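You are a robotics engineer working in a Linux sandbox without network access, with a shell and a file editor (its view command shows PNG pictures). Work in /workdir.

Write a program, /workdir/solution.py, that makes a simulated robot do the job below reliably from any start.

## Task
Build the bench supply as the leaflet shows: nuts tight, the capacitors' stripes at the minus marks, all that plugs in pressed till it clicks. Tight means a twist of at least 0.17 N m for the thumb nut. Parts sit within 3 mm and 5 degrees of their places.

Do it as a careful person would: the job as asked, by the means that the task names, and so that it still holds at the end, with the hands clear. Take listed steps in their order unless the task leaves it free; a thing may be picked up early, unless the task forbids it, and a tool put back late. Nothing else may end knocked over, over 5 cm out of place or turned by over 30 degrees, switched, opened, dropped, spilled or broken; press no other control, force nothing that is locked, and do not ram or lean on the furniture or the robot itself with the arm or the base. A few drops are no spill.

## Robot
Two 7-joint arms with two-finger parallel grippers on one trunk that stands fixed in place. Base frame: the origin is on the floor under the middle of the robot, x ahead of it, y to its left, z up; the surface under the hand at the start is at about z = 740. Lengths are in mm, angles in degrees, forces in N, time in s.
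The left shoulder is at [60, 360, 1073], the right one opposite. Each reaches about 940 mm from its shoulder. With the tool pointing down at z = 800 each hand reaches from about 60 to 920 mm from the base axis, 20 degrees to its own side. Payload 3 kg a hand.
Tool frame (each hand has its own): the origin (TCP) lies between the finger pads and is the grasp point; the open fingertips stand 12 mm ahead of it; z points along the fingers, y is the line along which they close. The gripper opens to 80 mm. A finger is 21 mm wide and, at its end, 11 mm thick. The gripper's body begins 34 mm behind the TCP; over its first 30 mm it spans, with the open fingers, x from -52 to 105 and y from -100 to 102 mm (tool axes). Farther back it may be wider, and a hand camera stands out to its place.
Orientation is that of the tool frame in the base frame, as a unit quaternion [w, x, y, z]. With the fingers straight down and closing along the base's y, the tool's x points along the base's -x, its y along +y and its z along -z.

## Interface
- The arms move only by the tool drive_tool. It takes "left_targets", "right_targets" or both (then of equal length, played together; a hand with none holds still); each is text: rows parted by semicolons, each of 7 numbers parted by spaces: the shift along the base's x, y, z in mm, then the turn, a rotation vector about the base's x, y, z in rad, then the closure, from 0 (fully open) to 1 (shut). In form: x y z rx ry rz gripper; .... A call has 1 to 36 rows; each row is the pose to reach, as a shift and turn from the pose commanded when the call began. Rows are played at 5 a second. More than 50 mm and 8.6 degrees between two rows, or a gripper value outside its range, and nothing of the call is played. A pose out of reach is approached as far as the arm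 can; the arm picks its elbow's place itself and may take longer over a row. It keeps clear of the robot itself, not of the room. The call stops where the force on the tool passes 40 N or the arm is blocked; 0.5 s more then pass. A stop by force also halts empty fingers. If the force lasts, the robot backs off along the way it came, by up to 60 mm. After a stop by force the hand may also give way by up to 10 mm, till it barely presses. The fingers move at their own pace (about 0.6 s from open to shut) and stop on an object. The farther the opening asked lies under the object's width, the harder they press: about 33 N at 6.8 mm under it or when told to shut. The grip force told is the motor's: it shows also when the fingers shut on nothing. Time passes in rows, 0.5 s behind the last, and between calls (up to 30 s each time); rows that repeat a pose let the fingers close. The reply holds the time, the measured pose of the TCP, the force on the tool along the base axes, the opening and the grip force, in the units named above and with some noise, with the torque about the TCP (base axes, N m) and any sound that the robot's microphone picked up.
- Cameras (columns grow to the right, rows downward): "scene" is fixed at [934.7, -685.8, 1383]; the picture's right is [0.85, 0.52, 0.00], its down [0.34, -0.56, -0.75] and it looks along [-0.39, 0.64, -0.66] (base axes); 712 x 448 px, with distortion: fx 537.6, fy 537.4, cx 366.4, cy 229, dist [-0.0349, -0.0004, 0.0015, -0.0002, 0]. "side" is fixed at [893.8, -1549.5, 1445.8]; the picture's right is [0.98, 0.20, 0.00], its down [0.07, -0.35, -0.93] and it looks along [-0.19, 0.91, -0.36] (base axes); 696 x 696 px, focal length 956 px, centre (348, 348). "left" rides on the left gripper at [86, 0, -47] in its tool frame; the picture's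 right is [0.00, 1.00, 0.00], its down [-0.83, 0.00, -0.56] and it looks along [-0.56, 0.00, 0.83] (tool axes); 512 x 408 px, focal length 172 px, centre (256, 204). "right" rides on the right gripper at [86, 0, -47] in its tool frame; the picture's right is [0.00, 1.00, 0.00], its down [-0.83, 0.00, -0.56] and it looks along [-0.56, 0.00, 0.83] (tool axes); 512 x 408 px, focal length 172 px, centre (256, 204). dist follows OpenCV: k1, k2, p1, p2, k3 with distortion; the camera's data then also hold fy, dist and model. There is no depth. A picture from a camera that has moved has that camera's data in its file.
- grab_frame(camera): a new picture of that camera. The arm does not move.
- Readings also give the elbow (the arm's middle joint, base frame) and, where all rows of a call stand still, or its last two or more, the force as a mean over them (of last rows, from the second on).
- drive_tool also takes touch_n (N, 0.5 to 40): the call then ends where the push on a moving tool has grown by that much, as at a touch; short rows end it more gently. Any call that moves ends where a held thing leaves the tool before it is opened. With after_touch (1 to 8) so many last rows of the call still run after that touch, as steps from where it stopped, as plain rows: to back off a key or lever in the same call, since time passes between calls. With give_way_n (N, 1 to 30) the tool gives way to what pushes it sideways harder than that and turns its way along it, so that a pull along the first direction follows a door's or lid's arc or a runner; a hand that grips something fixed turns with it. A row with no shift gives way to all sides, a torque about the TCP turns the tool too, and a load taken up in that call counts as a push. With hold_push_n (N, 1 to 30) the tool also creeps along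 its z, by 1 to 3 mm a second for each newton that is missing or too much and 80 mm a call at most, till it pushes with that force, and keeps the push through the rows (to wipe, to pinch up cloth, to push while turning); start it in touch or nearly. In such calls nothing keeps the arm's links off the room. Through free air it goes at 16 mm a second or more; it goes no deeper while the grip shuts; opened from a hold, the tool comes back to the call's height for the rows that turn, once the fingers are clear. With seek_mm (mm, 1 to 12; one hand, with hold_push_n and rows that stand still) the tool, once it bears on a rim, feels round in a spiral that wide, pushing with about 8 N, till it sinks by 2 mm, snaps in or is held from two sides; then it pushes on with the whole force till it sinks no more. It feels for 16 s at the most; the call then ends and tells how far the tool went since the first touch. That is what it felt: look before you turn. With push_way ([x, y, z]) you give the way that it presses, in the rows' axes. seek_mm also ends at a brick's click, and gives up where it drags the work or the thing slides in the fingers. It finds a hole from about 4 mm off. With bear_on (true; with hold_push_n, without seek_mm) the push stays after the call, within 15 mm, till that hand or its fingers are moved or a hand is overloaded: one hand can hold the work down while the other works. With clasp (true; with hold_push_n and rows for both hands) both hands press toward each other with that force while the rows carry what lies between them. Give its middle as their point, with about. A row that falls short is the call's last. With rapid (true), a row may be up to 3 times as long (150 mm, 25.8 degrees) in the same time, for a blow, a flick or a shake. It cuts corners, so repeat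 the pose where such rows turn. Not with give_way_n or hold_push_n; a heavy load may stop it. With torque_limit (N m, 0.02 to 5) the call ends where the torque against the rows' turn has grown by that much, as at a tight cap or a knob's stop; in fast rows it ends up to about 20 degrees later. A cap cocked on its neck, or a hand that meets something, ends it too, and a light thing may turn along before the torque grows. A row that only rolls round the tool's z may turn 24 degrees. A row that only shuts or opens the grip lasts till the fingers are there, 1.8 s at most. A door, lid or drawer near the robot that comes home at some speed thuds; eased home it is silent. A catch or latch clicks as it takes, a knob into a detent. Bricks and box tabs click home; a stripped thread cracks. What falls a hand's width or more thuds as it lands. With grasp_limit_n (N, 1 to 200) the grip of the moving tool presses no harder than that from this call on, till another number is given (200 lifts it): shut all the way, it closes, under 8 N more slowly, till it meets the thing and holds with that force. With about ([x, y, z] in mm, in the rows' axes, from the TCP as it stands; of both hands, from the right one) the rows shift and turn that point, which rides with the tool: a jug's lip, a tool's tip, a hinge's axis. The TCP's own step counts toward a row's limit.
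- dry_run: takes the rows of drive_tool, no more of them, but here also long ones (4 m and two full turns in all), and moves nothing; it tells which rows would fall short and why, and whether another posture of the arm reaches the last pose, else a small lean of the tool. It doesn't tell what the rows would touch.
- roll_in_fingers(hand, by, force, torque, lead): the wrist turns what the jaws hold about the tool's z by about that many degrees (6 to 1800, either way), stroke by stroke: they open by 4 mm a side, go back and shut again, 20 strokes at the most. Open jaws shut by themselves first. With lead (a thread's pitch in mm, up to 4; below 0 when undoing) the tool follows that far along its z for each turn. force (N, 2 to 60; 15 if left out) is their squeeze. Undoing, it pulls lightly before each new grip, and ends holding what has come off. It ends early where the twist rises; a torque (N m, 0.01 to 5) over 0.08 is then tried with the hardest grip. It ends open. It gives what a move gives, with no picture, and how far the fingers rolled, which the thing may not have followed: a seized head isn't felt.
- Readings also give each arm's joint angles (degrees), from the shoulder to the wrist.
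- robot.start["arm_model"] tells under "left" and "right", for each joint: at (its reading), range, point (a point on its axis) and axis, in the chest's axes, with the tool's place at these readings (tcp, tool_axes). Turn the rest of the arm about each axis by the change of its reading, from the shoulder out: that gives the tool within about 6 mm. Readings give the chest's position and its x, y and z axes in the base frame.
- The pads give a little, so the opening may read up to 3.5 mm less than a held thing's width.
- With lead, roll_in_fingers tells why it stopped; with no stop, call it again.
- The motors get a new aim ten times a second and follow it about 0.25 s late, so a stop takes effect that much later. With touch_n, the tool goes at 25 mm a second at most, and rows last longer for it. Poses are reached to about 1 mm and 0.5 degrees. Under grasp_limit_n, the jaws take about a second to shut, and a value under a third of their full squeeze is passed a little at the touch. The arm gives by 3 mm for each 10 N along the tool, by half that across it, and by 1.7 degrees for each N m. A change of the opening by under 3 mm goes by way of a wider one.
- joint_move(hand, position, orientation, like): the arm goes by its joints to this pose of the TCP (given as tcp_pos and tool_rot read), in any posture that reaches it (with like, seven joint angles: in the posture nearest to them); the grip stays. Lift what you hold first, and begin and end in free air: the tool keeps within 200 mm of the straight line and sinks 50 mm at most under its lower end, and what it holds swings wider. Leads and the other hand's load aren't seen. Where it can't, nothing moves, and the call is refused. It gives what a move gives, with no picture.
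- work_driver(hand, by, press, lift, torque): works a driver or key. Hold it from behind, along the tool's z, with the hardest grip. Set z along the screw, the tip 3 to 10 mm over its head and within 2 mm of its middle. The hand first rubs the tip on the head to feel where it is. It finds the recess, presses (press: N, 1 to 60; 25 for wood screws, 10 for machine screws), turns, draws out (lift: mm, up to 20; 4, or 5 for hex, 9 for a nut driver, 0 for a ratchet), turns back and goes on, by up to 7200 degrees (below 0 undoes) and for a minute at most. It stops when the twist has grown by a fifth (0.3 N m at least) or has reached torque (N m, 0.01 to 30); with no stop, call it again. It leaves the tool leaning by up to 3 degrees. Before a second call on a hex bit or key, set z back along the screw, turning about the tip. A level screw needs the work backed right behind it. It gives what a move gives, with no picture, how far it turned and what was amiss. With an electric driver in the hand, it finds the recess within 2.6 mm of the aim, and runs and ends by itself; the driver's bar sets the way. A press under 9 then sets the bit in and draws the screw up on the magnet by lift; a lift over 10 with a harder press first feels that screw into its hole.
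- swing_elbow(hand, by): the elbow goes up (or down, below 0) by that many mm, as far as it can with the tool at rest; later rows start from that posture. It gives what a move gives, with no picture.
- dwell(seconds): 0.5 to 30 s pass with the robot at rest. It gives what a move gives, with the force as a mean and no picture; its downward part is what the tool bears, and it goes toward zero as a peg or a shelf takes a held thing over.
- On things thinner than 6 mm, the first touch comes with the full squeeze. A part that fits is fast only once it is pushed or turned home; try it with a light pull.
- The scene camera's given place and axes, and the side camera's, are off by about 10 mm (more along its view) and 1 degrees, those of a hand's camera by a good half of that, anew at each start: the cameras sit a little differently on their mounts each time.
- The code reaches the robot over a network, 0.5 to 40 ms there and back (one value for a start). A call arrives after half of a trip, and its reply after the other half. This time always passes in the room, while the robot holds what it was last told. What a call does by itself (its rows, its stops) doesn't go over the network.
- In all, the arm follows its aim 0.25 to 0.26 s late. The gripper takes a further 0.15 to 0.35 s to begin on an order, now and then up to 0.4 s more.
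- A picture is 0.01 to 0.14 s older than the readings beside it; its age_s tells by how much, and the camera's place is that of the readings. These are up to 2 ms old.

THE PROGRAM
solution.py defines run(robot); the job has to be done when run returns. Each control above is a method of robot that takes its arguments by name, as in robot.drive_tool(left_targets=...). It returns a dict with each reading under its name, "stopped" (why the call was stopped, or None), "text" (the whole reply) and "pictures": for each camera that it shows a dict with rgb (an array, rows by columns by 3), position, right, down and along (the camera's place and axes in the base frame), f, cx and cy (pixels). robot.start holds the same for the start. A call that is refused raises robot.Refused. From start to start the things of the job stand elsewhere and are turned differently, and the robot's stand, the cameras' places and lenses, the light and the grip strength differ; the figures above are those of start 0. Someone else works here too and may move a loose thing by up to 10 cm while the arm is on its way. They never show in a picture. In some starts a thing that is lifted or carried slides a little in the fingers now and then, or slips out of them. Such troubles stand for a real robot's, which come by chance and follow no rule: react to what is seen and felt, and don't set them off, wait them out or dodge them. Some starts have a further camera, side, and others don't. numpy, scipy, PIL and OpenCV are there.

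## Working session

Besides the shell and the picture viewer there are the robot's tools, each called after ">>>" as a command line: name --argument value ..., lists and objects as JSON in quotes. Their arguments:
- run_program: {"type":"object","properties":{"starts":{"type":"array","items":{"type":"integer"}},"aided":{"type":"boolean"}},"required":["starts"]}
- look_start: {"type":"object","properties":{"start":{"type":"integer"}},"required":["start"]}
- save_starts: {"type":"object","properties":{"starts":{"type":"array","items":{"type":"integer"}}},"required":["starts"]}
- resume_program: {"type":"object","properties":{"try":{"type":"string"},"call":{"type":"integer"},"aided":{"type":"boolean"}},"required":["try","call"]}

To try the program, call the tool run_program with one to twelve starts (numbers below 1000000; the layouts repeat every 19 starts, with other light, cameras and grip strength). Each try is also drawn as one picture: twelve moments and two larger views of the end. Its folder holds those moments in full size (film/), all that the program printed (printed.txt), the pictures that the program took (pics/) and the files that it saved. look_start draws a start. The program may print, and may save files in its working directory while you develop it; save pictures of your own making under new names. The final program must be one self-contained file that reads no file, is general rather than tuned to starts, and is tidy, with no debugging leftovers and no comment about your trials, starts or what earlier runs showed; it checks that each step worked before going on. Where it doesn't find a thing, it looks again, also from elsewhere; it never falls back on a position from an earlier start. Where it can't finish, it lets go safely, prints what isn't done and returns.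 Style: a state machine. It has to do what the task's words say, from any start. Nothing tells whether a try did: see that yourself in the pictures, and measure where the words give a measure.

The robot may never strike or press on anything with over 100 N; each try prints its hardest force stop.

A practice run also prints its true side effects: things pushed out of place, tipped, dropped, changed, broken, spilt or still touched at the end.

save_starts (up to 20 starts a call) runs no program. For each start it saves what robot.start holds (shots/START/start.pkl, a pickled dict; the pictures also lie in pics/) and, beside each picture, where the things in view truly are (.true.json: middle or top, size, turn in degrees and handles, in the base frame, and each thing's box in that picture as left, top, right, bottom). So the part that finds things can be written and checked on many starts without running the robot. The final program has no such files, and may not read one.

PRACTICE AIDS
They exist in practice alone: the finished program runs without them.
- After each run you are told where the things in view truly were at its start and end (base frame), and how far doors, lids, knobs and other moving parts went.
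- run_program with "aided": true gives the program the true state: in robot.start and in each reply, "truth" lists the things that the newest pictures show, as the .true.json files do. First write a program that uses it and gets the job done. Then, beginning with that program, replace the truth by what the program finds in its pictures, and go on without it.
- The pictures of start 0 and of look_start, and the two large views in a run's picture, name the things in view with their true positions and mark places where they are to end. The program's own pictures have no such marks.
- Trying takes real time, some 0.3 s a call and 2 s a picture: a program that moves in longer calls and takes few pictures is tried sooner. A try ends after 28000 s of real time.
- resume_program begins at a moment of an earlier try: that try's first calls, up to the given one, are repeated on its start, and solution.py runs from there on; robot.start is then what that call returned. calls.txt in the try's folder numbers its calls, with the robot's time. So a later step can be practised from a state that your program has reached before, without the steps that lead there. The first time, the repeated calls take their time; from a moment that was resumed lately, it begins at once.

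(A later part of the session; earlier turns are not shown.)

```bash
cd /workdir && cat src/d_view.py src/e_find.py
```

```text
# ---------------------------------------------------------------- pictures

class View:
    """One picture of a hand camera, with the hand's pose and opening at that moment."""

    def __init__(self, picture, tool, opening, mount, bench_colour):
        self.rgb = np.ascontiguousarray(picture["rgb"])
        self.colours = self.rgb.astype(np.float32)
        self.focal = picture["f"]
        self.centre = np.array([picture["cx"], picture["cy"]]) - 0.5
        self.told = shift(*picture["position"])
        self.told[:3, :3] = Rotation.from_matrix(
            np.stack([picture["right"], picture["down"], picture["along"]], 1)).as_matrix()
        self.tool, self.opening, self.hand = tool, opening, HAND_BODY + fingers(opening)
        self.bench_colour = bench_colour
        self.remount(mount)

    def remount(self, mount):
        self.pose = self.told @ mount
        self.eye = self.pose[:3, 3]
        self.open = np.pad(np.ones(np.array(self.rgb.shape[:2]) - 8, np.uint8), 4)
        for solid in self.hand:
            pixels = self.project(carry(self.tool, solid.skin(20.0))).clip(-1e4, 1e4)
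            cv2.fillConvexPoly(self.open, cv2.convexHull(pixels.astype(np.int32)), 0)

    def project(self, points):
        local = (points - self.eye) @ self.pose[:3, :3]
        return local[..., :2] / np.maximum(local[..., 2:], 1.0) * self.focal + self.centre

    def shows(self, pixels):
        """Which pixels lie in the picture and off the hand."""
        return cv2.remap(self.open, pixels.astype(np.float32), None, cv2.INTER_NEAREST) > 0

    def worth(self, points):
        """Near and steep views of a place count for more."""
        way = (self.eye - points).astype(np.float32)
        return (200 * way[..., 2] / np.einsum("...i,...i", way, way)) ** 2

    def clear(self, points, things=()):
        """Which points neither the hand nor one of the things hides."""
        pixels = self.project(points)
        free = ((pixels >= 5) & (pixels < np.array(self.rgb.shape[1::-1]) - 5)).all(-1)
        middle = points.mean(0)
        spread = np.linalg.norm(points - middle, axis=1).max()
        near = [t for t in things if off_line(t.pose[:2, 3], middle[:2], self.eye[:2]) < t.kind.radius + spread]
        for solids, pose in [(self.hand, self.tool)] + [(t.kind.solids, t.pose) for t in near]:
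            back = inverse(pose)
            free &= ~hidden(solids, carry(back, points), carry(back, self.eye), 0.8)
        return free

    def sample(self, pixels):
        return cv2.remap(self.colours, pixels.astype(np.float32), None, cv2.INTER_CUBIC)

    def tones(self, colours):
        """Colours of this picture, in the terms in which a kind of part has them."""
        red, green, blue = np.moveaxis(np.log(colours.clip(0) + 4), -1, 0)
        return np.stack([red - green, blue - green, (red + green + blue) / 3], -1) - self.bench_colour


HAND_BODY = (Box((64, 204), -100, -34), Box((24, 36), -90, -42, (-42, 0)))


@cache
def fingers(opening):
    """The fingers in the tool frame."""
    return tuple(Box((21, outer - inner), low, high, (0, side * (opening + inner + outer) / 2))
                 for inner, outer, low, high in ((0, 11, -8, 12), (2, 17, -16, -2), (4, 22, -24, -10), (4, 27, -34, -20))
                 for side in (-1, 1))


def calibrate(views):
    """Finds how the camera really sits on its hand, from points seen in several of the views."""
    sift, found = cv2.SIFT_create(contrastThreshold=0.02, enable_precise_upscale=True), []
    mask = np.full(views[0].rgb.shape[:2], 255, np.uint8)
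    mask[250:, :200] = mask[250:, 320:] = mask[350:] = 0
    for view in views:
        keys, looks = sift.detectAndCompute(cv2.cvtColor(view.rgb, cv2.COLOR_RGB2GRAY), mask)
        rays = np.c_[(np.array([k.pt for k in keys]) - view.centre) / view.focal, np.ones(len(keys))]
        found.append((rays, np.sqrt(looks / looks.sum(1, keepdims=True))))
    pairs = [(i, j, found[i][0][a.queryIdx], found[j][0][a.trainIdx])
             for i, j in itertools.combinations(range(len(views)), 2)
             for a, b in cv2.BFMatcher().knnMatch(found[i][1], found[j][1], k=2)
             if a.distance < 0.72 * b.distance]
    first, second, rays_a, rays_b = map(np.array, zip(*pairs))

    def misses(x):
        poses = np.array([view.told for view in views]) @ moved(x)
        one, two = poses[first], poses[second]
        a = np.einsum("nij,nj->ni", one[:, :3, :3], rays_a)
        b = np.einsum("nij,nj->ni", two[:, :3, :3], rays_b)
        base, normal = two[:, :3, 3] - one[:, :3, 3], np.cross(a, b)
        lines = np.c_[np.einsum("nij,ni->nj", one[:, :3, :2], np.cross(b, base)),
                      np.einsum("nij,ni->nj", two[:, :3, :2], np.cross(base, a))]
        depths = [(np.cross(base, ray) * normal).sum(1) / ((normal ** 2).sum(1) + 1e-12) for ray in (b, a)]
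        error = (base * normal).sum(1) / (np.linalg.norm(lines, axis=1) + 1e-9) * views[0].focal
        return error, (np.minimum(*depths) > 40) & (depths[0] < 1500), one[:, :3, 3] + a * depths[0][:, None]

    x, scale = np.zeros(6), np.array([6, 6, 6, 1.1, 1.1, 1.1])
    for limit in (8, 3, 1.5, 0.8, 0.6):
        error, ahead, points = misses(x)
        good = ahead & (np.abs(error) < limit)
        x = least_squares(lambda x: np.r_[misses(x)[0][good], 0.2 * x / scale], x,
                          loss="soft_l1", f_scale=limit / 4, x_scale=scale).x
    return moved(x), points[good]


def edge_pixels(view, kind, pose, others):
    """The model's edge points that this view shows: points, pixels and normals in the picture."""
    edges = kind.edges(carry(inverse(pose), view.eye))
    if upright(pose):
        edges = edges[edges[:, 2] > -0.1]
    if not len(edges):
        return np.zeros((3, 0, 3))
    points = carry(pose, edges[:, :3])
    pixels = view.project(points)
    tangents = view.project(carry(pose, edges[:, :3] + 0.1 * edges[:, 3:])) - pixels
    lengths = np.linalg.norm(tangents, axis=1)
    keep = view.clear(points, others) & (lengths > 0.015)
    normals = tangents[keep][:, ::-1] * (1, -1) / lengths[keep, None]
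    return edges[keep, :3], pixels[keep], normals


def nearest_edges(view, pixels, normals, reach):
    """How far along each normal the picture has an edge, and how strong it is."""
    steps = np.arange(-reach - 1.5, reach + 1.6, 0.5)
    lines = pixels[:, None] + steps[None, :, None] * normals[:, None]
    across = (normals[:, ::-1] * (-1, 1))[:, None]
    profile = sum(view.sample(lines + k * across) for k in (-1, 0, 1)) / 3
    slope = np.linalg.norm(profile[:, 3:] - profile[:, :-3], axis=2)
    offsets = (steps[3:] + steps[:-3]) / 2
    peaks = (slope[:, 1:-1] >= slope[:, 2:]) & (slope[:, 1:-1] >= slope[:, :-2])
    best = (np.sqrt(slope[:, 1:-1]) * peaks * np.exp(-0.5 * (offsets[1:-1] / reach) ** 2)).argmax(1) + 1
    rows = np.arange(len(pixels))
    before, top, after = (slope[rows, best + k] for k in (-1, 0, 1))
    fine = np.clip(0.25 * (before - after) / np.minimum(before - 2 * top + after, -1e-6), -0.5, 0.5)
    return offsets[best] + fine, top * peaks[rows, best - 1]


def match_edges(kind, pose_at, freedom, views, others, reaches):
    """Finds the values x at which the model, at pose_at(x, view), lies on the edges in the views.

    freedom tells how far each value may stray. Returns x and which edge points are borne out.
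    """
    x, prior = np.zeros(len(freedom)), np.diag(0.5 / np.square(freedom))
    for reach in reaches:
        slopes, errors, strengths = [], [], []
        for view in views:
            points, pixels, normals = edge_pixels(view, kind, pose_at(x, view), others)
            if len(points) < 5:
                continue
            error, strength = nearest_edges(view, pixels, normals, reach)
            nudged = [view.project(carry(pose_at(x + 0.01 * unit, view), points)) for unit in np.eye(len(x))]
            slopes.append(((np.array(nudged) - pixels) * normals).sum(2).T / 0.01)
            errors.append(error)
            strengths.append(strength)
        if not errors:
            return x, np.zeros(1, bool)
        slope, error = np.vstack(slopes), np.concatenate(errors)
        trust, step = np.clip((np.concatenate(strengths) - 8) / 25, 0, 1), 0 * x
        for _ in range(6):
            weight = trust / (1 + ((error - slope @ step) / (0.3 * reach)) ** 2) ** 2
            step = np.linalg.solve(slope.T @ (slope * weight[:, None]) + prior,
                                   slope.T @ (weight * error) - prior @ x)
        x = x + step
    return x, (np.abs(error - slope @ step) < 0.8) & (trust > 0.1)


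def fit(kind, pose, views, others=(), freedom=None, axes=None, reaches=(4, 3, 2, 1.5, 1.5)):
    """The pose near this one that the views bear out best, and the share of its edges that they do.

    freedom tells how far it may shift along and turn about the axes; without it, it stays standing.
    """
    freedom = np.array(freedom or (20, 20, 0, 0, 0, 20 if kind.period or not upright(pose) else 0), float)
    axes = shift(*carry(pose, kind.middle)) if axes is None else axes
    local, free = inverse(axes) @ pose, np.eye(6)[freedom > 0]

    def pose_at(x, _):
        return axes @ moved(x @ free) @ local

    x, borne_out = match_edges(kind, pose_at, freedom[freedom > 0], views, others, reaches)
    return pose_at(x, None), float(borne_out.mean())


def evidence(kind, pose, views, others):
    """How many of the model's edge points the views bear out at this pose, less those they do not."""
    borne_out = match_edges(kind, lambda x, _: pose @ shift(*x), (0.1,) * 3, views, others, (1.5,))[1]
    return float((borne_out - 0.45).sum())


def refine_mount(views, thing):
    """The last correction to a camera's mount, from a known thing that stands on the bench."""
    def pose_at(x, view):
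        return view.pose @ inverse(view.pose @ moved(x[:6])) @ thing.pose @ placed(x[6], x[7], 0, x[8])

    freedom = (1, 1, 2, 0.2, 0.2, 0.2, 20, 20, 20)
    return moved(match_edges(thing.kind, pose_at, freedom, views, (), (4, 3, 2, 1.5, 1.5, 1.5))[0][:6])


# ---------------------------------------------------------------- finding things

class Area:
    """A level patch of the bench as all the views together show it from above."""

    def __init__(self, views, frame, half, step=1.0):
        self.views, self.frame, self.step = views, frame, step
        self.grid = np.stack(np.meshgrid(*[np.arange(-h, h, step) for h in half]), -1)
        self.fields = {}

    def points(self, height):
        return carry(self.frame, np.dstack([self.grid, np.full(self.grid.shape[:2], height)]))

    def edge_field(self, height):
        """At each place, the direction (as twice its angle) and sureness of an edge at that height."""
        if height not in self.fields:
            points = self.points(height).astype(np.float32)
            total, weights = 0.0, 1e-9
            for view in self.views:
                pixels = view.project(points)
                weight = view.worth(points) * cv2.erode(view.shows(pixels).astype(np.float32), None)
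                picture = view.sample(pixels)
                gx, gy = (cv2.Sobel(picture, cv2.CV_32F, *order) for order in ((1, 0), (0, 1)))
                xx, yy, xy = (np.einsum("ijk,ijk->ij", a, b) for a, b in ((gx, gx), (gy, gy), (gx, gy)))
                total = total + np.array([xx - yy, 2 * xy]) * (weight / (xx + yy + 70 ** 2))
                weights = weights + weight
            self.fields[height] = (total / weights).astype(np.float32)
        return self.fields[height]

    def scores(self, kind, rest, yaw):
        """How well the part's outline lies on the edges, for each place of its middle."""
        outline, size = kind.outline, math.ceil(kind.radius / self.step) + 1
        cells = np.rint(carry(turn("z", yaw), outline[:, :3])[:, :2] / self.step).astype(int) + size
        doubled = 2 * (np.arctan2(outline[:, 4], outline[:, 3]) + math.radians(yaw))
        total, heights = 0.0, 3 * np.rint((rest + outline[:, 2]) / 3)
        for height in np.unique(heights):
            level = heights == height
            if level.mean() < 0.1:
                continue
            for edges, wave in zip(self.edge_field(height), (np.cos, np.sin)):
                stencil = np.zeros((2 * size + 1,) * 2, np.float32)
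                np.add.at(stencil, (cells[level, 1], cells[level, 0]), -wave(doubled[level]))
                total = total + cv2.filter2D(edges, -1, stencil, borderType=cv2.BORDER_CONSTANT)
        return total / len(outline)

    def candidates(self, kind, rest, count):
        """The poses where the part's outline fits best."""
        turns = math.ceil(math.radians(kind.period) * kind.radius / (3 * self.step)) or 1
        yaws = np.arange(turns) * kind.period / turns
        scores = np.array([self.scores(kind, rest, yaw) for yaw in yaws])
        best, which = scores.max(0), scores.argmax(0)
        peaks = np.argwhere(best >= cv2.dilate(best, np.ones((9, 9))))
        peaks = peaks[np.argsort(-best[tuple(peaks.T)])][:count]
        return [self.frame @ placed(*self.grid[i, j], rest, yaws[which[i, j]]) for i, j in peaks]


def colour_of(points, views, others=()):
    """The colour of these points in each view that shows them, and the worth of those views."""
    colours, weights = [], []
    for view in views:
        shown = points[view.clear(points, others)]
        if len(shown) > len(points) / 3:
            colours.append(view.tones(np.median(view.sample(view.project(shown)[None])[0], axis=0)))
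            weights.append(float(view.worth(shown).mean()))
    return np.reshape(colours, (-1, 3)), np.array(weights)


def alike(tones, colour):
    spread = np.r_[0.13 + 0.3 * np.abs(colour[:2]), 0.7]
    return np.exp(-0.5 * (((tones - colour) / spread) ** 2).sum(-1))


def coated(kind, tones):
    """From 0 to 1: whether these could be the part's colours, in light or shade."""
    return np.max([alike(tones + (0, 0, shade), coat)
                   for coat in kind.coats or [kind.colour] for shade in (0, 0.6)], axis=0)


def likeness(kind, pose, views, others):
    """From 0 to 1: whether the part has its colour at this pose."""
    if upright(pose):
        colours, weights = colour_of(carry(pose, kind.face[:, :3]), views, others)
        return float(alike(colours, kind.colour) @ weights / (weights.sum() + 1e-12))
    core = carry(pose, kind.core)
    tones = [view.tones(view.sample(view.project(core)[None])[0])[view.clear(core, others)] for view in views]
    return min(1.0, 1.5 * coated(kind, np.vstack(tones)).sum() / (sum(map(len, tones)) + 1e-12))


def judge(kind, pose, views, others):
    """Fits the part near this pose; returns the pose and, from 0 to 1, how sure it is to be there."""
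    face = carry(pose, kind.face[:, :3])
    views = sorted(views, key=lambda view: -view.worth(face).mean() * view.clear(face, others).mean())[:6]
    if likeness(kind, pose, views, others) < 0.03:
        return pose, 0.0
    pose, share = fit(kind, pose, views, others, reaches=(3, 2, 1.5))
    return pose, share * likeness(kind, pose, views, others) ** 0.3


def search(kind, rest, area, others):
    """All the places in the area where such a part may stand at that height, the surest first."""
    found, large = [], kind.radius > 50
    for pose in area.candidates(kind, rest, 8 if large else 30):
        body = carry(pose, kind.skin[kind.skin[:, 2] > 1])
        if all(thing.gap(body).min() > -4.5 for thing in others):
            found += [judge(kind, pose @ placed(0, aside, 0, yaw), area.views, others)
                      for yaw in ((0, 180) if kind.period == 360 else (0,)) for aside in ((0, -3, 3) if large else (0,))]
    return sorted(found, key=lambda entry: -entry[1])


SIDES = Rotation.create_group("O")


class Clues:
    """Where one view has edges and a part's colours, for trying very many poses of the part at once."""

    def __init__(self, view, kind):
        self.view, self.kind = view, kind
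        self.coat = coated(kind, view.tones(view.colours)).astype(np.float32) * view.open
        picture = np.log(view.colours + 25)
        gx, gy = (cv2.Sobel(picture, cv2.CV_32F, *order) for order in ((1, 0), (0, 1)))
        xx, yy, xy = (np.einsum("ijk,ijk->ij", a, b) for a, b in ((gx, gx), (gy, gy), (gx, gy)))
        self.edges = np.dstack([xx - yy, 2 * xy]) * (view.open / (xx + yy + 0.6))[..., None]

    def at(self, picture, pixels):
        column, row = np.moveaxis(np.rint(pixels).astype(int), -1, 0)
        return picture[row.clip(0, len(picture) - 1), column.clip(0, picture.shape[1] - 1)]

    def promise(self, middles):
        """Whether there is anything like the part about each of these points."""
        size = self.kind.span * self.view.focal / 160
        busy = cv2.GaussianBlur(np.linalg.norm(self.edges, axis=2), (0, 0), size / 1.5)
        return self.at(cv2.GaussianBlur(self.coat, (0, 0), size / 3) * np.minimum(busy, 0.2), self.view.project(middles))

    def scores(self, turns, middles, blur):
        """How well the part fits for each of these turns (matrices) with its middle at these points."""
        kind, view = self.kind, self.view
        sights = np.einsum("nji,nj->ni", turns, view.eye - middles)
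        edges, backs = kind.looks[(sights @ SIGHTS.T).argmax(1)], turns.transpose(0, 2, 1)
        points = (edges[..., :3] - kind.middle) @ backs + middles[:, None]
        pixels = view.project(points)
        x, y = np.moveaxis(view.project(points + edges[..., 3:] @ backs) - pixels, -1, 0)
        found = self.at(cv2.GaussianBlur(self.edges, (0, 0), blur) * (0.6 + 0.7 * blur), pixels)
        lined = (found[..., 0] * (y * y - x * x) - found[..., 1] * 2 * x * y) / (x * x + y * y + 0.02)
        coat = self.at(self.coat, view.project((kind.core - kind.middle) @ backs + middles[:, None]))
        return lined.clip(-0.3, 0.8).mean(1) * np.minimum(1.5 * coat.mean(1) + 0.1, 1)


def apart(points, scores, spacing, count):
    """The indices of the best of the points that keep this distance from each other."""
    chosen, scores = [], scores.copy()
    while len(chosen) < count and scores.max() > -np.inf:
        chosen.append(scores.argmax())
        scores[np.linalg.norm(points - points[chosen[-1]], axis=1) < spacing] = -np.inf
    return chosen


def guesses(kind, views, target, reach, others):
    """Poses near the target in which the part may lie, whichever way up: random tries, the best bred on."""
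    chance, clues = np.random.default_rng(0), [Clues(view, kind) for view in views]
    size = kind.solids[0].skin(4.0).std(0).min()
    middles = (*target[:2], TABLE) + chance.uniform((-reach, -reach, size), (reach, reach, 75), (150000, 3))
    promise = np.mean([np.log(clue.promise(middles) + 0.01) for clue in clues], axis=0)
    best = np.argsort(-promise)[:20000]
    middles, promise = middles[best], promise[best]
    gaps = np.min([middles[:, 2] - TABLE] + [thing.gap(middles) for thing in others], axis=0)
    promise[(gaps < 2) | (gaps > kind.span + 3)] = -np.inf
    places = middles[apart(middles, promise, 0.8 * kind.span, 30)]
    shown = np.array([view.clear(places, others) for view in views])
    origins = chance.integers(len(places), size=50000)
    lying = Rotation.from_rotvec(chance.uniform(0, 2 * np.pi, (35000, 1)) * UP) * SIDES[chance.integers(24, size=35000)]
    turns = Rotation.concatenate([lying, Rotation.random(15000, random_state=0)])
    middles, scale = places[origins], min(0.25 * kind.span, 8)
    for blur in np.geomspace(1.2 + kind.span / 10, 1.0, 6):
        turns = Rotation.from_rotvec(chance.normal(0, 0.7 * scale / kind.span, middles.shape)) * turns
        middles = middles + chance.normal(0, scale, middles.shape)
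        scores = sum(clue.scores(turns.as_matrix(), middles, blur) * seen[origins] for clue, seen in zip(clues, shown))
        scores /= shown.sum(0)[origins] + 1
        ends = np.hstack([middles, middles + kind.span * turns.apply(UP)])
        best = apart(ends, scores, 0.5 * kind.span, 60)
        poses = [shift(*middles[i]) @ spin(turns[i].as_rotvec()) @ shift(*-kind.middle) for i in best]
        best = np.repeat(best, 200)
        turns, middles, origins, scale = turns[best], middles[best], origins[best], 0.62 * scale
    return poses[:12]


def settle(kind, pose, views, others):
    """Fits the part near this pose, free to tilt; returns the pose and how sure it is to be there."""
    pose, share = fit(kind, pose, views, others, (20,) * 6, reaches=(4, 3, 2, 1.5))
    body = carry(pose, kind.skin[kind.skin[:, 2] > (1 if upright(pose) else -99)])
    if carry(pose, kind.skin)[:, 2].min() < TABLE - 3 or any(thing.gap(body).min() < -4.5 for thing in others):
        return pose, 0.0
    return pose, share * likeness(kind, pose, views, others) ** 0.3


def find_anyhow(kind, views, target, reach, others):
    """The likeliest pose of the part near the target, however it has fallen, and how sure that is."""
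    area = Area(views, shift(*target[:2], TABLE), (reach + kind.radius,) * 2, 1.3 + 1.3 * (kind.radius > 50))
    standing = [pose for rest in (0, 10, 32) for pose in area.candidates(kind, rest, 3)]
    found = [settle(kind, pose, views, others) for pose in standing + guesses(kind, views, target, reach, others)]
    pose, sureness = max(found, key=lambda entry: entry[1])
    middle = kind.core.mean(0)
    found = [settle(kind, pose @ shift(*middle) @ spin(way) @ shift(*-middle), views, others) for way in SIDES.as_rotvec()]
    found = [entry for entry in found if entry[1] > 0.75 * sureness] + [(pose, sureness)]
    return max(found, key=lambda entry: evidence(kind, entry[0], views, others))


def find_leaflet(points, front):
    """The steep plane that most of the points lie on: its normal toward front and a point on it."""
    points = points[(points[:, 2] > TABLE + 20) & (points[:, 2] < TABLE + 300)]
    best, chance = points[:0], np.random.default_rng(0)
    for _ in range(400 if len(points) > 30 else 0):
        a, b, c = points[chance.choice(len(points), 3, replace=False)]
        normal = np.cross(b - a, c - a)
        normal /= np.linalg.norm(normal) + 1e-9
        near = points[np.abs((points - a) @ normal) < 2]
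        if 0.1 < abs(normal[2]) < 0.8 and len(near) > len(best):
            best = near
    if len(best) < 30:
        return None
    middle = best.mean(0)
    normal = np.linalg.svd(best - middle, full_matrices=False)[2][2]
    return normal * np.sign((front - middle) @ normal), middle


def stripe_contrast(pose, views, others):
    """How much paler a capacitor at this pose is on its -y side than next to it; a little, if that is not seen."""
    bearings = np.radians(np.array([-50, -40, -8, 0, 8, 40, 50]) - 90)
    ways = np.c_[np.cos(bearings), np.sin(bearings), 0 * bearings] @ pose[:3, :3].T
    side = pose[:3, 3] + 10.9 * ways + np.arange(10, 30, 4)[:, None, None] * pose[:3, 2]
    total, weights = 0.015, 0.05
    for view in views:
        sight = (view.eye - side[2, 3]) / np.linalg.norm(view.eye - side[2, 3])
        flanks = [i for i in (0, 1, 5, 6) if ways[i] @ sight > 0.3]
        if flanks and ways[3] @ sight > 0.35 and view.clear(side.reshape(-1, 3), others).all():
            colours = np.log(view.sample(view.project(side)).clip(0) + 4)
            pale = np.median(colours[..., 2] - 0.6 * colours[..., 0], axis=0)
            total += (ways[3] @ sight) * (pale[2:5].min() - pale[flanks].mean())
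            weights += ways[3] @ sight
    return total / weights


def turned_by_pins(thing, views, others):
    """The capacitor's pose, turned about its axis as its pins and its stripe show."""
    return max((thing.pose @ turn("z", roll) for roll in range(0, 360, 4)),
               key=lambda pose: evidence(thing.kind, pose, views, others) + 15 * stripe_contrast(pose, views, others))


def turned_by_dial(thing, views, others):
    """The meter's pose, turned so that its letter, which is below the middle, stands upright."""
    below, above = (colour_of(carry(thing.pose, circle(1.2, 28.3, (0, y))[:, :3]), views, others) for y in (-4, 4))
    brightness = [colours[:, 2] @ weights / (weights.sum() + 1e-12) for colours, weights in (below, above)]
    return thing.pose @ turn("z", 180 * (brightness[0] > brightness[1]))
```

```bash
cd /workdir && cat src/f_arm.py src/g_bench.py
```

```text
# ---------------------------------------------------------------- an arm

CAMERA = np.array([86.0, 0.0, -47.0])
MOST_ROWS = 36
DOWN = [0, 0, -1]


class Trouble(Exception):
    """Something did not go as it should."""


class Slip(Trouble):
    """The part is no longer in the hand."""


def tip_depth(lean):
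    """How far the lowest corner of the fingertips is under the TCP."""
    return 12 * math.cos(math.radians(lean)) + 10.5 * abs(math.sin(math.radians(lean)))


def closure_for(opening):
    return float(np.clip(1 - opening / 80, 0, 1))


def steps_for(way, stride, turning=8.0):
    return max(np.linalg.norm(way[:3]) / stride, np.linalg.norm(way[3:]) / turning)


def eased(steps):
    """The shares of a way of so many full steps at which the rows lie, slow at both ends."""
    count = math.ceil(steps) + 2 if steps > 2 else math.ceil(1.5 * steps + 0.01)
    speeds = np.minimum(np.minimum(np.arange(count), np.arange(count)[::-1]) + 1, 3)
    return np.cumsum(speeds) / speeds.sum()


class Arm:
    """One arm with its hand and camera. Every move is worked out from the measured pose.

    held is the pose, in the tool frame, of the part that it carries.
    """

    def __init__(self, robot, side, sounds):
        self.robot, self.side, self.sounds = robot, side, sounds
        self.outward = 1 if side == "left" else -1
        self.shoulder = np.array([60.0, 360.0 * self.outward, 1073.0])
        self.home = shift(350, 400 * self.outward, 1050) @ pointing_down(0)
        self.mount, self.bench_colour = np.eye(4), np.zeros(3)
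        self.closure, self.held = 0.0, None
        self.read(robot.start)

    def read(self, reply):
        w, x, y, z = reply[self.side + "_tool_rot"]
        self.pose = shift(*reply[self.side + "_tcp_pos"])
        self.pose[:3, :3] = Rotation.from_quat([x, y, z, w]).as_matrix()
        self.opening = reply[self.side + "_opening"]
        self.force = np.array(reply[self.side + "_wrist_force"])
        self.text, self.stopped = reply.get("text", ""), reply.get("stopped")
        self.listen(reply)

    def listen(self, reply):
        self.sounds += re.findall(r"\b(snap|pop)\b", " ".join(re.findall("heard:.*", reply.get("text", ""))))
        return reply

    def to_wrist(self, pose):
        """The way from the shoulder to the wrist, with the tool at this pose."""
        return pose[:3, 3] - 207 * pose[:3, 2] - self.shoulder

    def wrist(self, pose):
        """About where the wrist's cross joint is, which sits off the tool's axis; z is that joint's axis."""
        way = self.to_wrist(pose) @ pose[:3, :3]
        middle = 45 * self.outward
        roll = middle + np.clip(wrap(math.degrees(math.atan2(way[1], -way[0])) - middle), -162, 162)
        return pose @ placed(0, 0, -207, -roll) @ shift(88) @ turn("x", 90)

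    def spare_reach(self, pose):
        """How much farther the arm could stretch at this pose of the tool."""
        return 719 - float(np.linalg.norm(self.wrist(pose)[:3, 3] - self.shoulder))

    def within_reach(self, pose, spare):
        """The pose, drawn toward the shoulder till the arm has this much reach to spare."""
        way = self.to_wrist(pose)[:2]
        return shift(*way / np.linalg.norm(way) * min(self.spare_reach(pose) - spare, 0)) @ pose

    def spare_bend(self, pose):
        """How much farther the wrist could bend outward at this pose of the tool."""
        way = self.wrist(pose)[:3, 3] - self.shoulder
        length, level = np.linalg.norm(way), np.linalg.norm(way[:2])
        forearm = math.acos(min((length ** 2 + 47624) / (786 * length), 1)) - math.atan2(way[2], level)
        return math.degrees(math.atan2(-pose[2, 2], pose[:2, 2] @ way[:2] / level) - forearm) + 12

    def easy_yaw(self, pose):
        """The yaw at which the last joint is in the middle of its range, with the tool here."""
        way = self.to_wrist(pose)
        return math.degrees(math.atan2(way[1], way[0])) - 45 * self.outward

    def spare_turn(self, pose):
        return 164 - abs(wrap(heading_of(pose)[0] - self.easy_yaw(pose)))

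    def comfort(self, pose):
        """Up to 1: how far the joints are from their limits; below 0 the pose is out of reach."""
        return min(1.0, self.spare_reach(pose) / 25, (self.spare_turn(pose) + 15) / 30, self.spare_bend(pose) / 10)

    def stance(self, pose):
        """A pose as x, y, z, yaw, lean and bank, the yaw counted the way round that the last joint allows."""
        (yaw, lean, bank), easy = heading_of(pose), self.easy_yaw(pose)
        return np.array([*pose[:3, 3], easy + wrap(yaw - easy), lean, bank])

    def line(self, start, goal, stride=40.0, turning=8.0):
        """The rows from start to goal."""
        first, way = self.stance(start), self.stance(goal) - self.stance(start)
        shares = eased(max(steps_for(way, stride, turning), angle(start, goal) / turning))
        if np.abs(way[3:]).max() < 20:
            return [between(start, goal, share) for share in shares]
        spare = min(self.spare_reach(start), self.spare_reach(goal), 15)
        return [self.within_reach(shift(*v[:3]) @ pointing_down(*v[3:]), spare)
                for v in first + shares[:-1, None] * way] + [goal]

    def rows(self, poses):
        rows, turned = [], np.zeros(3)
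        for pose in poses:
            short = twist(self.pose, pose)
            long = short * (1 - 2 * np.pi / (np.linalg.norm(short) + 1e-9))
            turned = min(short, long, key=lambda way: np.linalg.norm(way - turned))
            rows.append([*(pose[:3, 3] - self.pose[:3, 3]), *turned, self.closure])
        return {self.side + "_targets": "; ".join(" ".join(f"{value:.4f}" for value in row) for row in rows)}

    def reaches(self, goals):
        """Whether the arm could go through the goals in straight lines."""
        legs = [self.line(*ends) for ends in zip([self.pose, *goals], goals)]
        poses = [row for leg in legs for row in leg[::-8][::-1]]
        try:
            return "fall short" not in self.listen(self.robot.dry_run(**self.rows(poses)))["text"]
        except self.robot.Refused:
            return False

    def drive(self, poses, **options):
        """Plays the poses as rows; tells whether they ran to their end."""
        for first in range(0, len(poses), MOST_ROWS):
            self.read(self.robot.drive_tool(**self.rows(poses[first:first + MOST_ROWS]), **options))
            if self.held is not None and "left the tool" in self.text:
                raise Slip("the part has slipped out of the fingers")
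            if self.stopped or "out of reach" in self.text:
                return False
        return True

    def glide(self, *goals, stride=40.0, **options):
        """Goes through the goals in straight lines; tells whether it got to the last."""
        rows = [row for ends in zip([self.pose, *goals], goals) for row in self.line(*ends, stride)]
        return self.drive(rows if options else rows + rows[-1:], **options)

    def press(self, force, depth):
        """Goes straight down till it presses with this force, by depth at most, and lets off again."""
        self.glide(raised(self.pose, -depth), stride=1.5, touch_n=force)

    def seek(self):
        """Feels round for the hole that the part in hand has just missed."""
        self.drive([self.pose] * 2, hold_push_n=10, push_way=DOWN, seek_mm=4)

    def set_opening(self, opening, **options):
        self.closure = closure_for(opening)
        self.drive([self.pose] * 2, **options)

    def view(self, reply):
        return View(reply["pictures"][self.side], self.pose, self.opening, self.mount, self.bench_colour)

    def look(self):
        return self.view(self.listen(self.robot.grab_frame(camera=self.side)))




# ---------------------------------------------------------------- the bench

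# What there is to find: the kind, how many, and how high above the bench they stand.
STOCK = ((BOARD, 1, 12), (PANEL, 1, 0), (RING, 1, 0), (DISC, 1, 0), (SINK, 1, 32), (RELAY, 1, 32),
         (FUSE, 1, 32), (CAPACITOR, 2, 11), (RECTIFIER, 1, 11), (METER, 1, 0), (NUT, 3, 0), (SPACER, 2, 0),
         (FAN, 1, 0), (RED_KNOB, 1, 0), (BLUE_KNOB, 1, 0), (HIGH_RACK, 1, 0), (LOW_RACK, 1, 0), (TEST_RIG, 1, 0))
FURNITURE = (HIGH_RACK, LOW_RACK, TEST_RIG)
# The turns about x after which a part is the same again.
FLIPS = {SPACER: (0, 180), RING: (0, 180), FAN: (0, 90, 180, 270)}
SURE = 0.5

# The rest of the hand in the tool frame: its middle, its back, the camera and the wrist.
HAND_BULK = (Box((30, 60), -40, -29.5), Box((10, 170), -90, -39, (-37, 0)), Box((8, 100), -90, -42, (-46, 0)),
             Box((40, 50), -90, -34, (52, 0)), Box((16, 50), -90, -43, (80, 0)), Box((17, 50), -90, -55, (96.5, 0)),
             Box((110, 110), -260, -100))
WRIST = Cylinder(62, -60, 132)
HAND_CORNERS, HAND_SKIN = (np.vstack([solid.skin(spacing) for solid in HAND_BODY + HAND_BULK]) for spacing in (500, 12))
CELL = 4.0
CELLS = np.stack(np.meshgrid(np.arange(0, 1400, CELL), np.arange(-900, 900, CELL), indexing="ij"), -1)


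def cells_of(points):
    return tuple(np.rint((points[:, :2] - CELLS[0, 0]) / CELL).astype(int).clip(0, np.array(CELLS.shape[:2]) - 1).T)


def find_chassis(views):
    """The pose of the chassis, from single views that need not be exact."""
    for view in views:
        area = Area([view], shift(550, 0, TABLE), (400, 600), 4.0)
        fits = [fit(CHASSIS, pose, [view], freedom=(20, 20, 20, 3, 3, 20)) for pose in area.candidates(CHASSIS, 0, 3)]
        pose, share = max(fits, key=lambda entry: entry[1])
        if share > 0.6:
            return placed(*pose[:2, 3], TABLE, yaw_of(pose))
    raise Trouble("the chassis is not to be seen")


def levelled(kind, pose):
    """The pose without a tilt that is too slight to be real."""
    if kind.span * math.radians(tilt_of(pose)) > 1.8:
        return pose
    x, y, z = carry(pose, kind.middle)
    if abs(z - kind.middle[2] - TABLE) < 2.5:
        z = TABLE + kind.middle[2]
    return placed(x, y, z, yaw_of(pose)) @ shift(*-kind.middle)


class Bench:
    """What is known of the things on the bench."""

    def __init__(self, chassis):
        self.chassis, self.things, self.leaflet = chassis, [chassis], None
        self.last_seen, self.holes, self.outline = {}, [], None

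    def all(self, kind):
        return [thing for thing in self.things if thing.kind is kind]

    def loose(self, kind):
        return [thing for thing in self.all(kind) if thing.base is None]

    def others(self, thing):
        return [other for other in self.things if other is not thing]

    def missing(self):
        return [kind for kind, count, _ in STOCK if kind not in FURNITURE and len(self.all(kind)) < count]

    def seat(self, step):
        return self.all(step.base)[0].pose @ step.seat

    def move(self, thing, pose):
        """Notes a new pose of the thing, and of all that is built on it."""
        for rider in self.things:
            if rider.base is thing:
                self.move(rider, pose @ inverse(thing.pose) @ rider.pose)
        thing.pose = pose

    def lose(self, thing):
        self.things.remove(thing)
        self.last_seen[thing.kind] = thing.pose

    def take_stock(self, views):
        """Searches the views for all the parts. The bench is taken to reach as far as they stand."""
        areas = [Area(views, self.chassis.pose @ shift(60, 50), (470, 230), step) for step in (1.3, 2.6)]
        for kind, count, rest in STOCK:
            for pose, sureness in search(kind, rest, areas[kind.radius > 50], self.things):
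                if len(self.all(kind)) < count and all(distance(pose, thing.pose) > 12 for thing in self.all(kind)):
                    if sureness > (0.25 if kind in FURNITURE else SURE):
                        self.things.append(Thing(kind, pose))
                    else:
                        self.last_seen.setdefault(kind, pose)
        self.things += [Thing(STAND, raised(board.pose, -12)) for board in self.all(BOARD)]
        self.outline = cv2.convexHull(self.obstacles()[:, :2].astype(np.float32))
        for thing in self.things[1:]:
            if not self.orient(thing, views, self.chassis.pose):
                self.lose(thing)

    def found(self, kind, pose, views):
        """Notes a missing part at this pose; returns it, or None if the views do not tell its turn."""
        before = self.last_seen.get(kind, self.chassis.pose)
        poses = [pose @ shift(*kind.middle) @ turn("x", flip) @ shift(*-kind.middle) for flip in FLIPS.get(kind, (0,))]
        pose = min(poses, key=lambda pose: tilt_of(pose) - 20 * abs(pose[:3, 1] @ before[:3, 1]))
        thing = Thing(kind, levelled(kind, pose))
        if not self.orient(thing, views, before):
            return None
        self.things.append(thing)
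        return thing

    def orient(self, thing, views, like):
        """Settles the turn that the outline leaves open, if the views tell it. Parts in a rack lie along it.

        A part that is the same from both sides is taken to be turned more or less like the given pose.
        """
        kind, others = thing.kind, self.others(thing)
        racks = [rack for rack in others if rack.kind in FURNITURE and upright(thing.pose) and kind.pins
                 and abs(rack.gap(thing.pose[None, :3, 3])[0]) < 2.5]
        if racks:
            thing.pose = placed(*thing.pose[:2, 3], racks[0].skin()[:, 2].max(), yaw_of(racks[0].pose))
        if kind is CAPACITOR:
            poses = [thing.pose if racks else turned_by_pins(thing, views, others)]
            poses.append(poses[0] @ turn("z", 180))
            contrasts = [stripe_contrast(pose, views, others) for pose in poses]
            thing.pose = poses[np.argmax(contrasts)]
            if np.ptp(contrasts) < 0.15:
                return False
        elif kind is METER:
            thing.pose = turned_by_dial(thing, views, others)
        elif kind.period == 180 and thing.pose[:3, 0] @ like[:3, 0] < 0:
            thing.pose = thing.pose @ turn("z", 180)
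        if racks and all(distance(thing.pose, hole.pose) > 5 for hole in self.holes):
            self.holes.append(Thing(kind, thing.pose))
        return True

    def obstacles(self, without=None):
        return np.vstack([thing.skin() for thing in self.others(without)])

    def before_leaflet(self, points):
        return ((points - self.leaflet[1]) @ self.leaflet[0]).min() if self.leaflet else math.inf

    def room(self, arm, tool, opening, obstacles, most):
        """How far the hand stays from the obstacles, the bench and the leaflet at this pose.

        What is lower than the fingertips does not count for the fingers.
        """
        corners = carry(tool, HAND_CORNERS)
        tips = carry(tool, [(x, y, 12) for x in (-10.5, 10.5) for y in (-opening / 2 - 11, opening / 2 + 11)])
        gaps = [most if tips[:, 2].min() > TABLE + 1 else -most, corners[:, 2].min() - TABLE - 4,
                self.before_leaflet(np.vstack([corners, tips]))]
        wrist = arm.wrist(tool)
        for solids, pose, lowest, span in ((fingers(opening), tool, tips[:, 2].min() - 1, 90),
                                           (HAND_BODY + HAND_BULK, tool, corners[:, 2].min() - most, 230),
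                                           ((WRIST,), wrist, wrist[2, 3] - 100 - most, 170)):
            points = obstacles[obstacles[:, 2] > lowest]
            points = carry(inverse(pose), points[(np.abs(points[:, :2] - pose[:2, 3]) < span).all(1)])
            gaps += [solid.gap(points).min() for solid in solids if len(points) and min(gaps) > -3]
        return float(min(gaps))

    def skyline(self, without):
        """For each of the CELLS, how high the things near it reach."""
        heights, points = np.full(CELLS.shape[:2], TABLE), self.obstacles(without)
        if self.leaflet:
            normal, point = self.leaflet
            heights = (point[2] - (CELLS - point[:2]) @ normal[:2] / normal[2]).clip(TABLE, TABLE + 300)
        np.maximum.at(heights, cells_of(points), points[:, 2])
        return cv2.dilate(heights, cv2.getStructuringElement(cv2.MORPH_ELLIPSE, (7, 7)))

    def route(self, arm, goal, thing=None, held=None):
        """The rows that take the hand over all that is on its way. With a thing in it, it goes low and slowly."""
        stride, margin = (25, 10) if thing else (40, 22)
        openings = [arm.opening] if thing else np.linspace(arm.opening, 80 * (1 - arm.closure), 4)
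        body = np.vstack([HAND_SKIN, *[finger.skin(8.0) for opening in openings for finger in fingers(round(opening))]]
                         + ([carry(held, thing.kind.skin)] if thing else []))
        rows, skyline, needs = [arm.pose] + arm.line(arm.pose, goal, stride), self.skyline(thing), []
        for row in rows:
            points = np.vstack([carry(row, body), carry(arm.wrist(row), WRIST.skin(30.0))])
            rise = margin + (skyline[cells_of(points)] - points[:, 2]).max()
            needs.append(row[2, 3] + (rise if thing else max(rise, 0)))
        needs = np.r_[arm.pose[2, 3], maximum_filter1d(needs, 3), goal[2, 3]]
        heights = np.minimum(np.maximum.accumulate(needs), np.maximum.accumulate(needs[::-1])[::-1])
        marks = [arm.pose, *[raised(row, z - row[2, 3]) for row, z in zip(rows, heights[1:])], goal]
        return [between(start, end, share) for start, end in zip(marks, marks[1:])
                for share in np.linspace(0, 1, math.ceil(distance(start, end) / (1.2 * stride) + 0.001) + 1)[1:]]

    def places(self, spacing):
        """A grid of points on the bench, and how far inside its outline each is."""
        grid = carry(self.chassis.pose, [(x, y, 0) for x in range(-600, 700, spacing) for y in range(-240, 400, spacing)])
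        return grid, np.array([cv2.pointPolygonTest(self.outline, point[:2].tolist(), True) for point in grid])

    def free_spots(self, without):
        """The places on the bench that have the most room around them."""
        grid, inside = self.places(12)
        gaps = np.minimum(KDTree(self.obstacles(without)[:, :2]).query(grid[:, :2])[0], 1.5 * inside + 20)
        gaps = np.minimum(gaps, [self.before_leaflet(point) - 30 for point in grid])
        return grid[apart(grid, gaps, 80, 3)]

    def hiding_places(self, kind):
        """Where to look for a missing part: where it was last, then farther and farther from there."""
        first = np.r_[carry(self.last_seen.get(kind, self.chassis.pose), kind.middle)[:2], TABLE]
        grid, inside = self.places(120)
        away = np.linalg.norm(grid - first, axis=1)
        return [first] + [grid[i] for i in np.argsort(away) if inside[i] > -45 and away[i] > 50]
```

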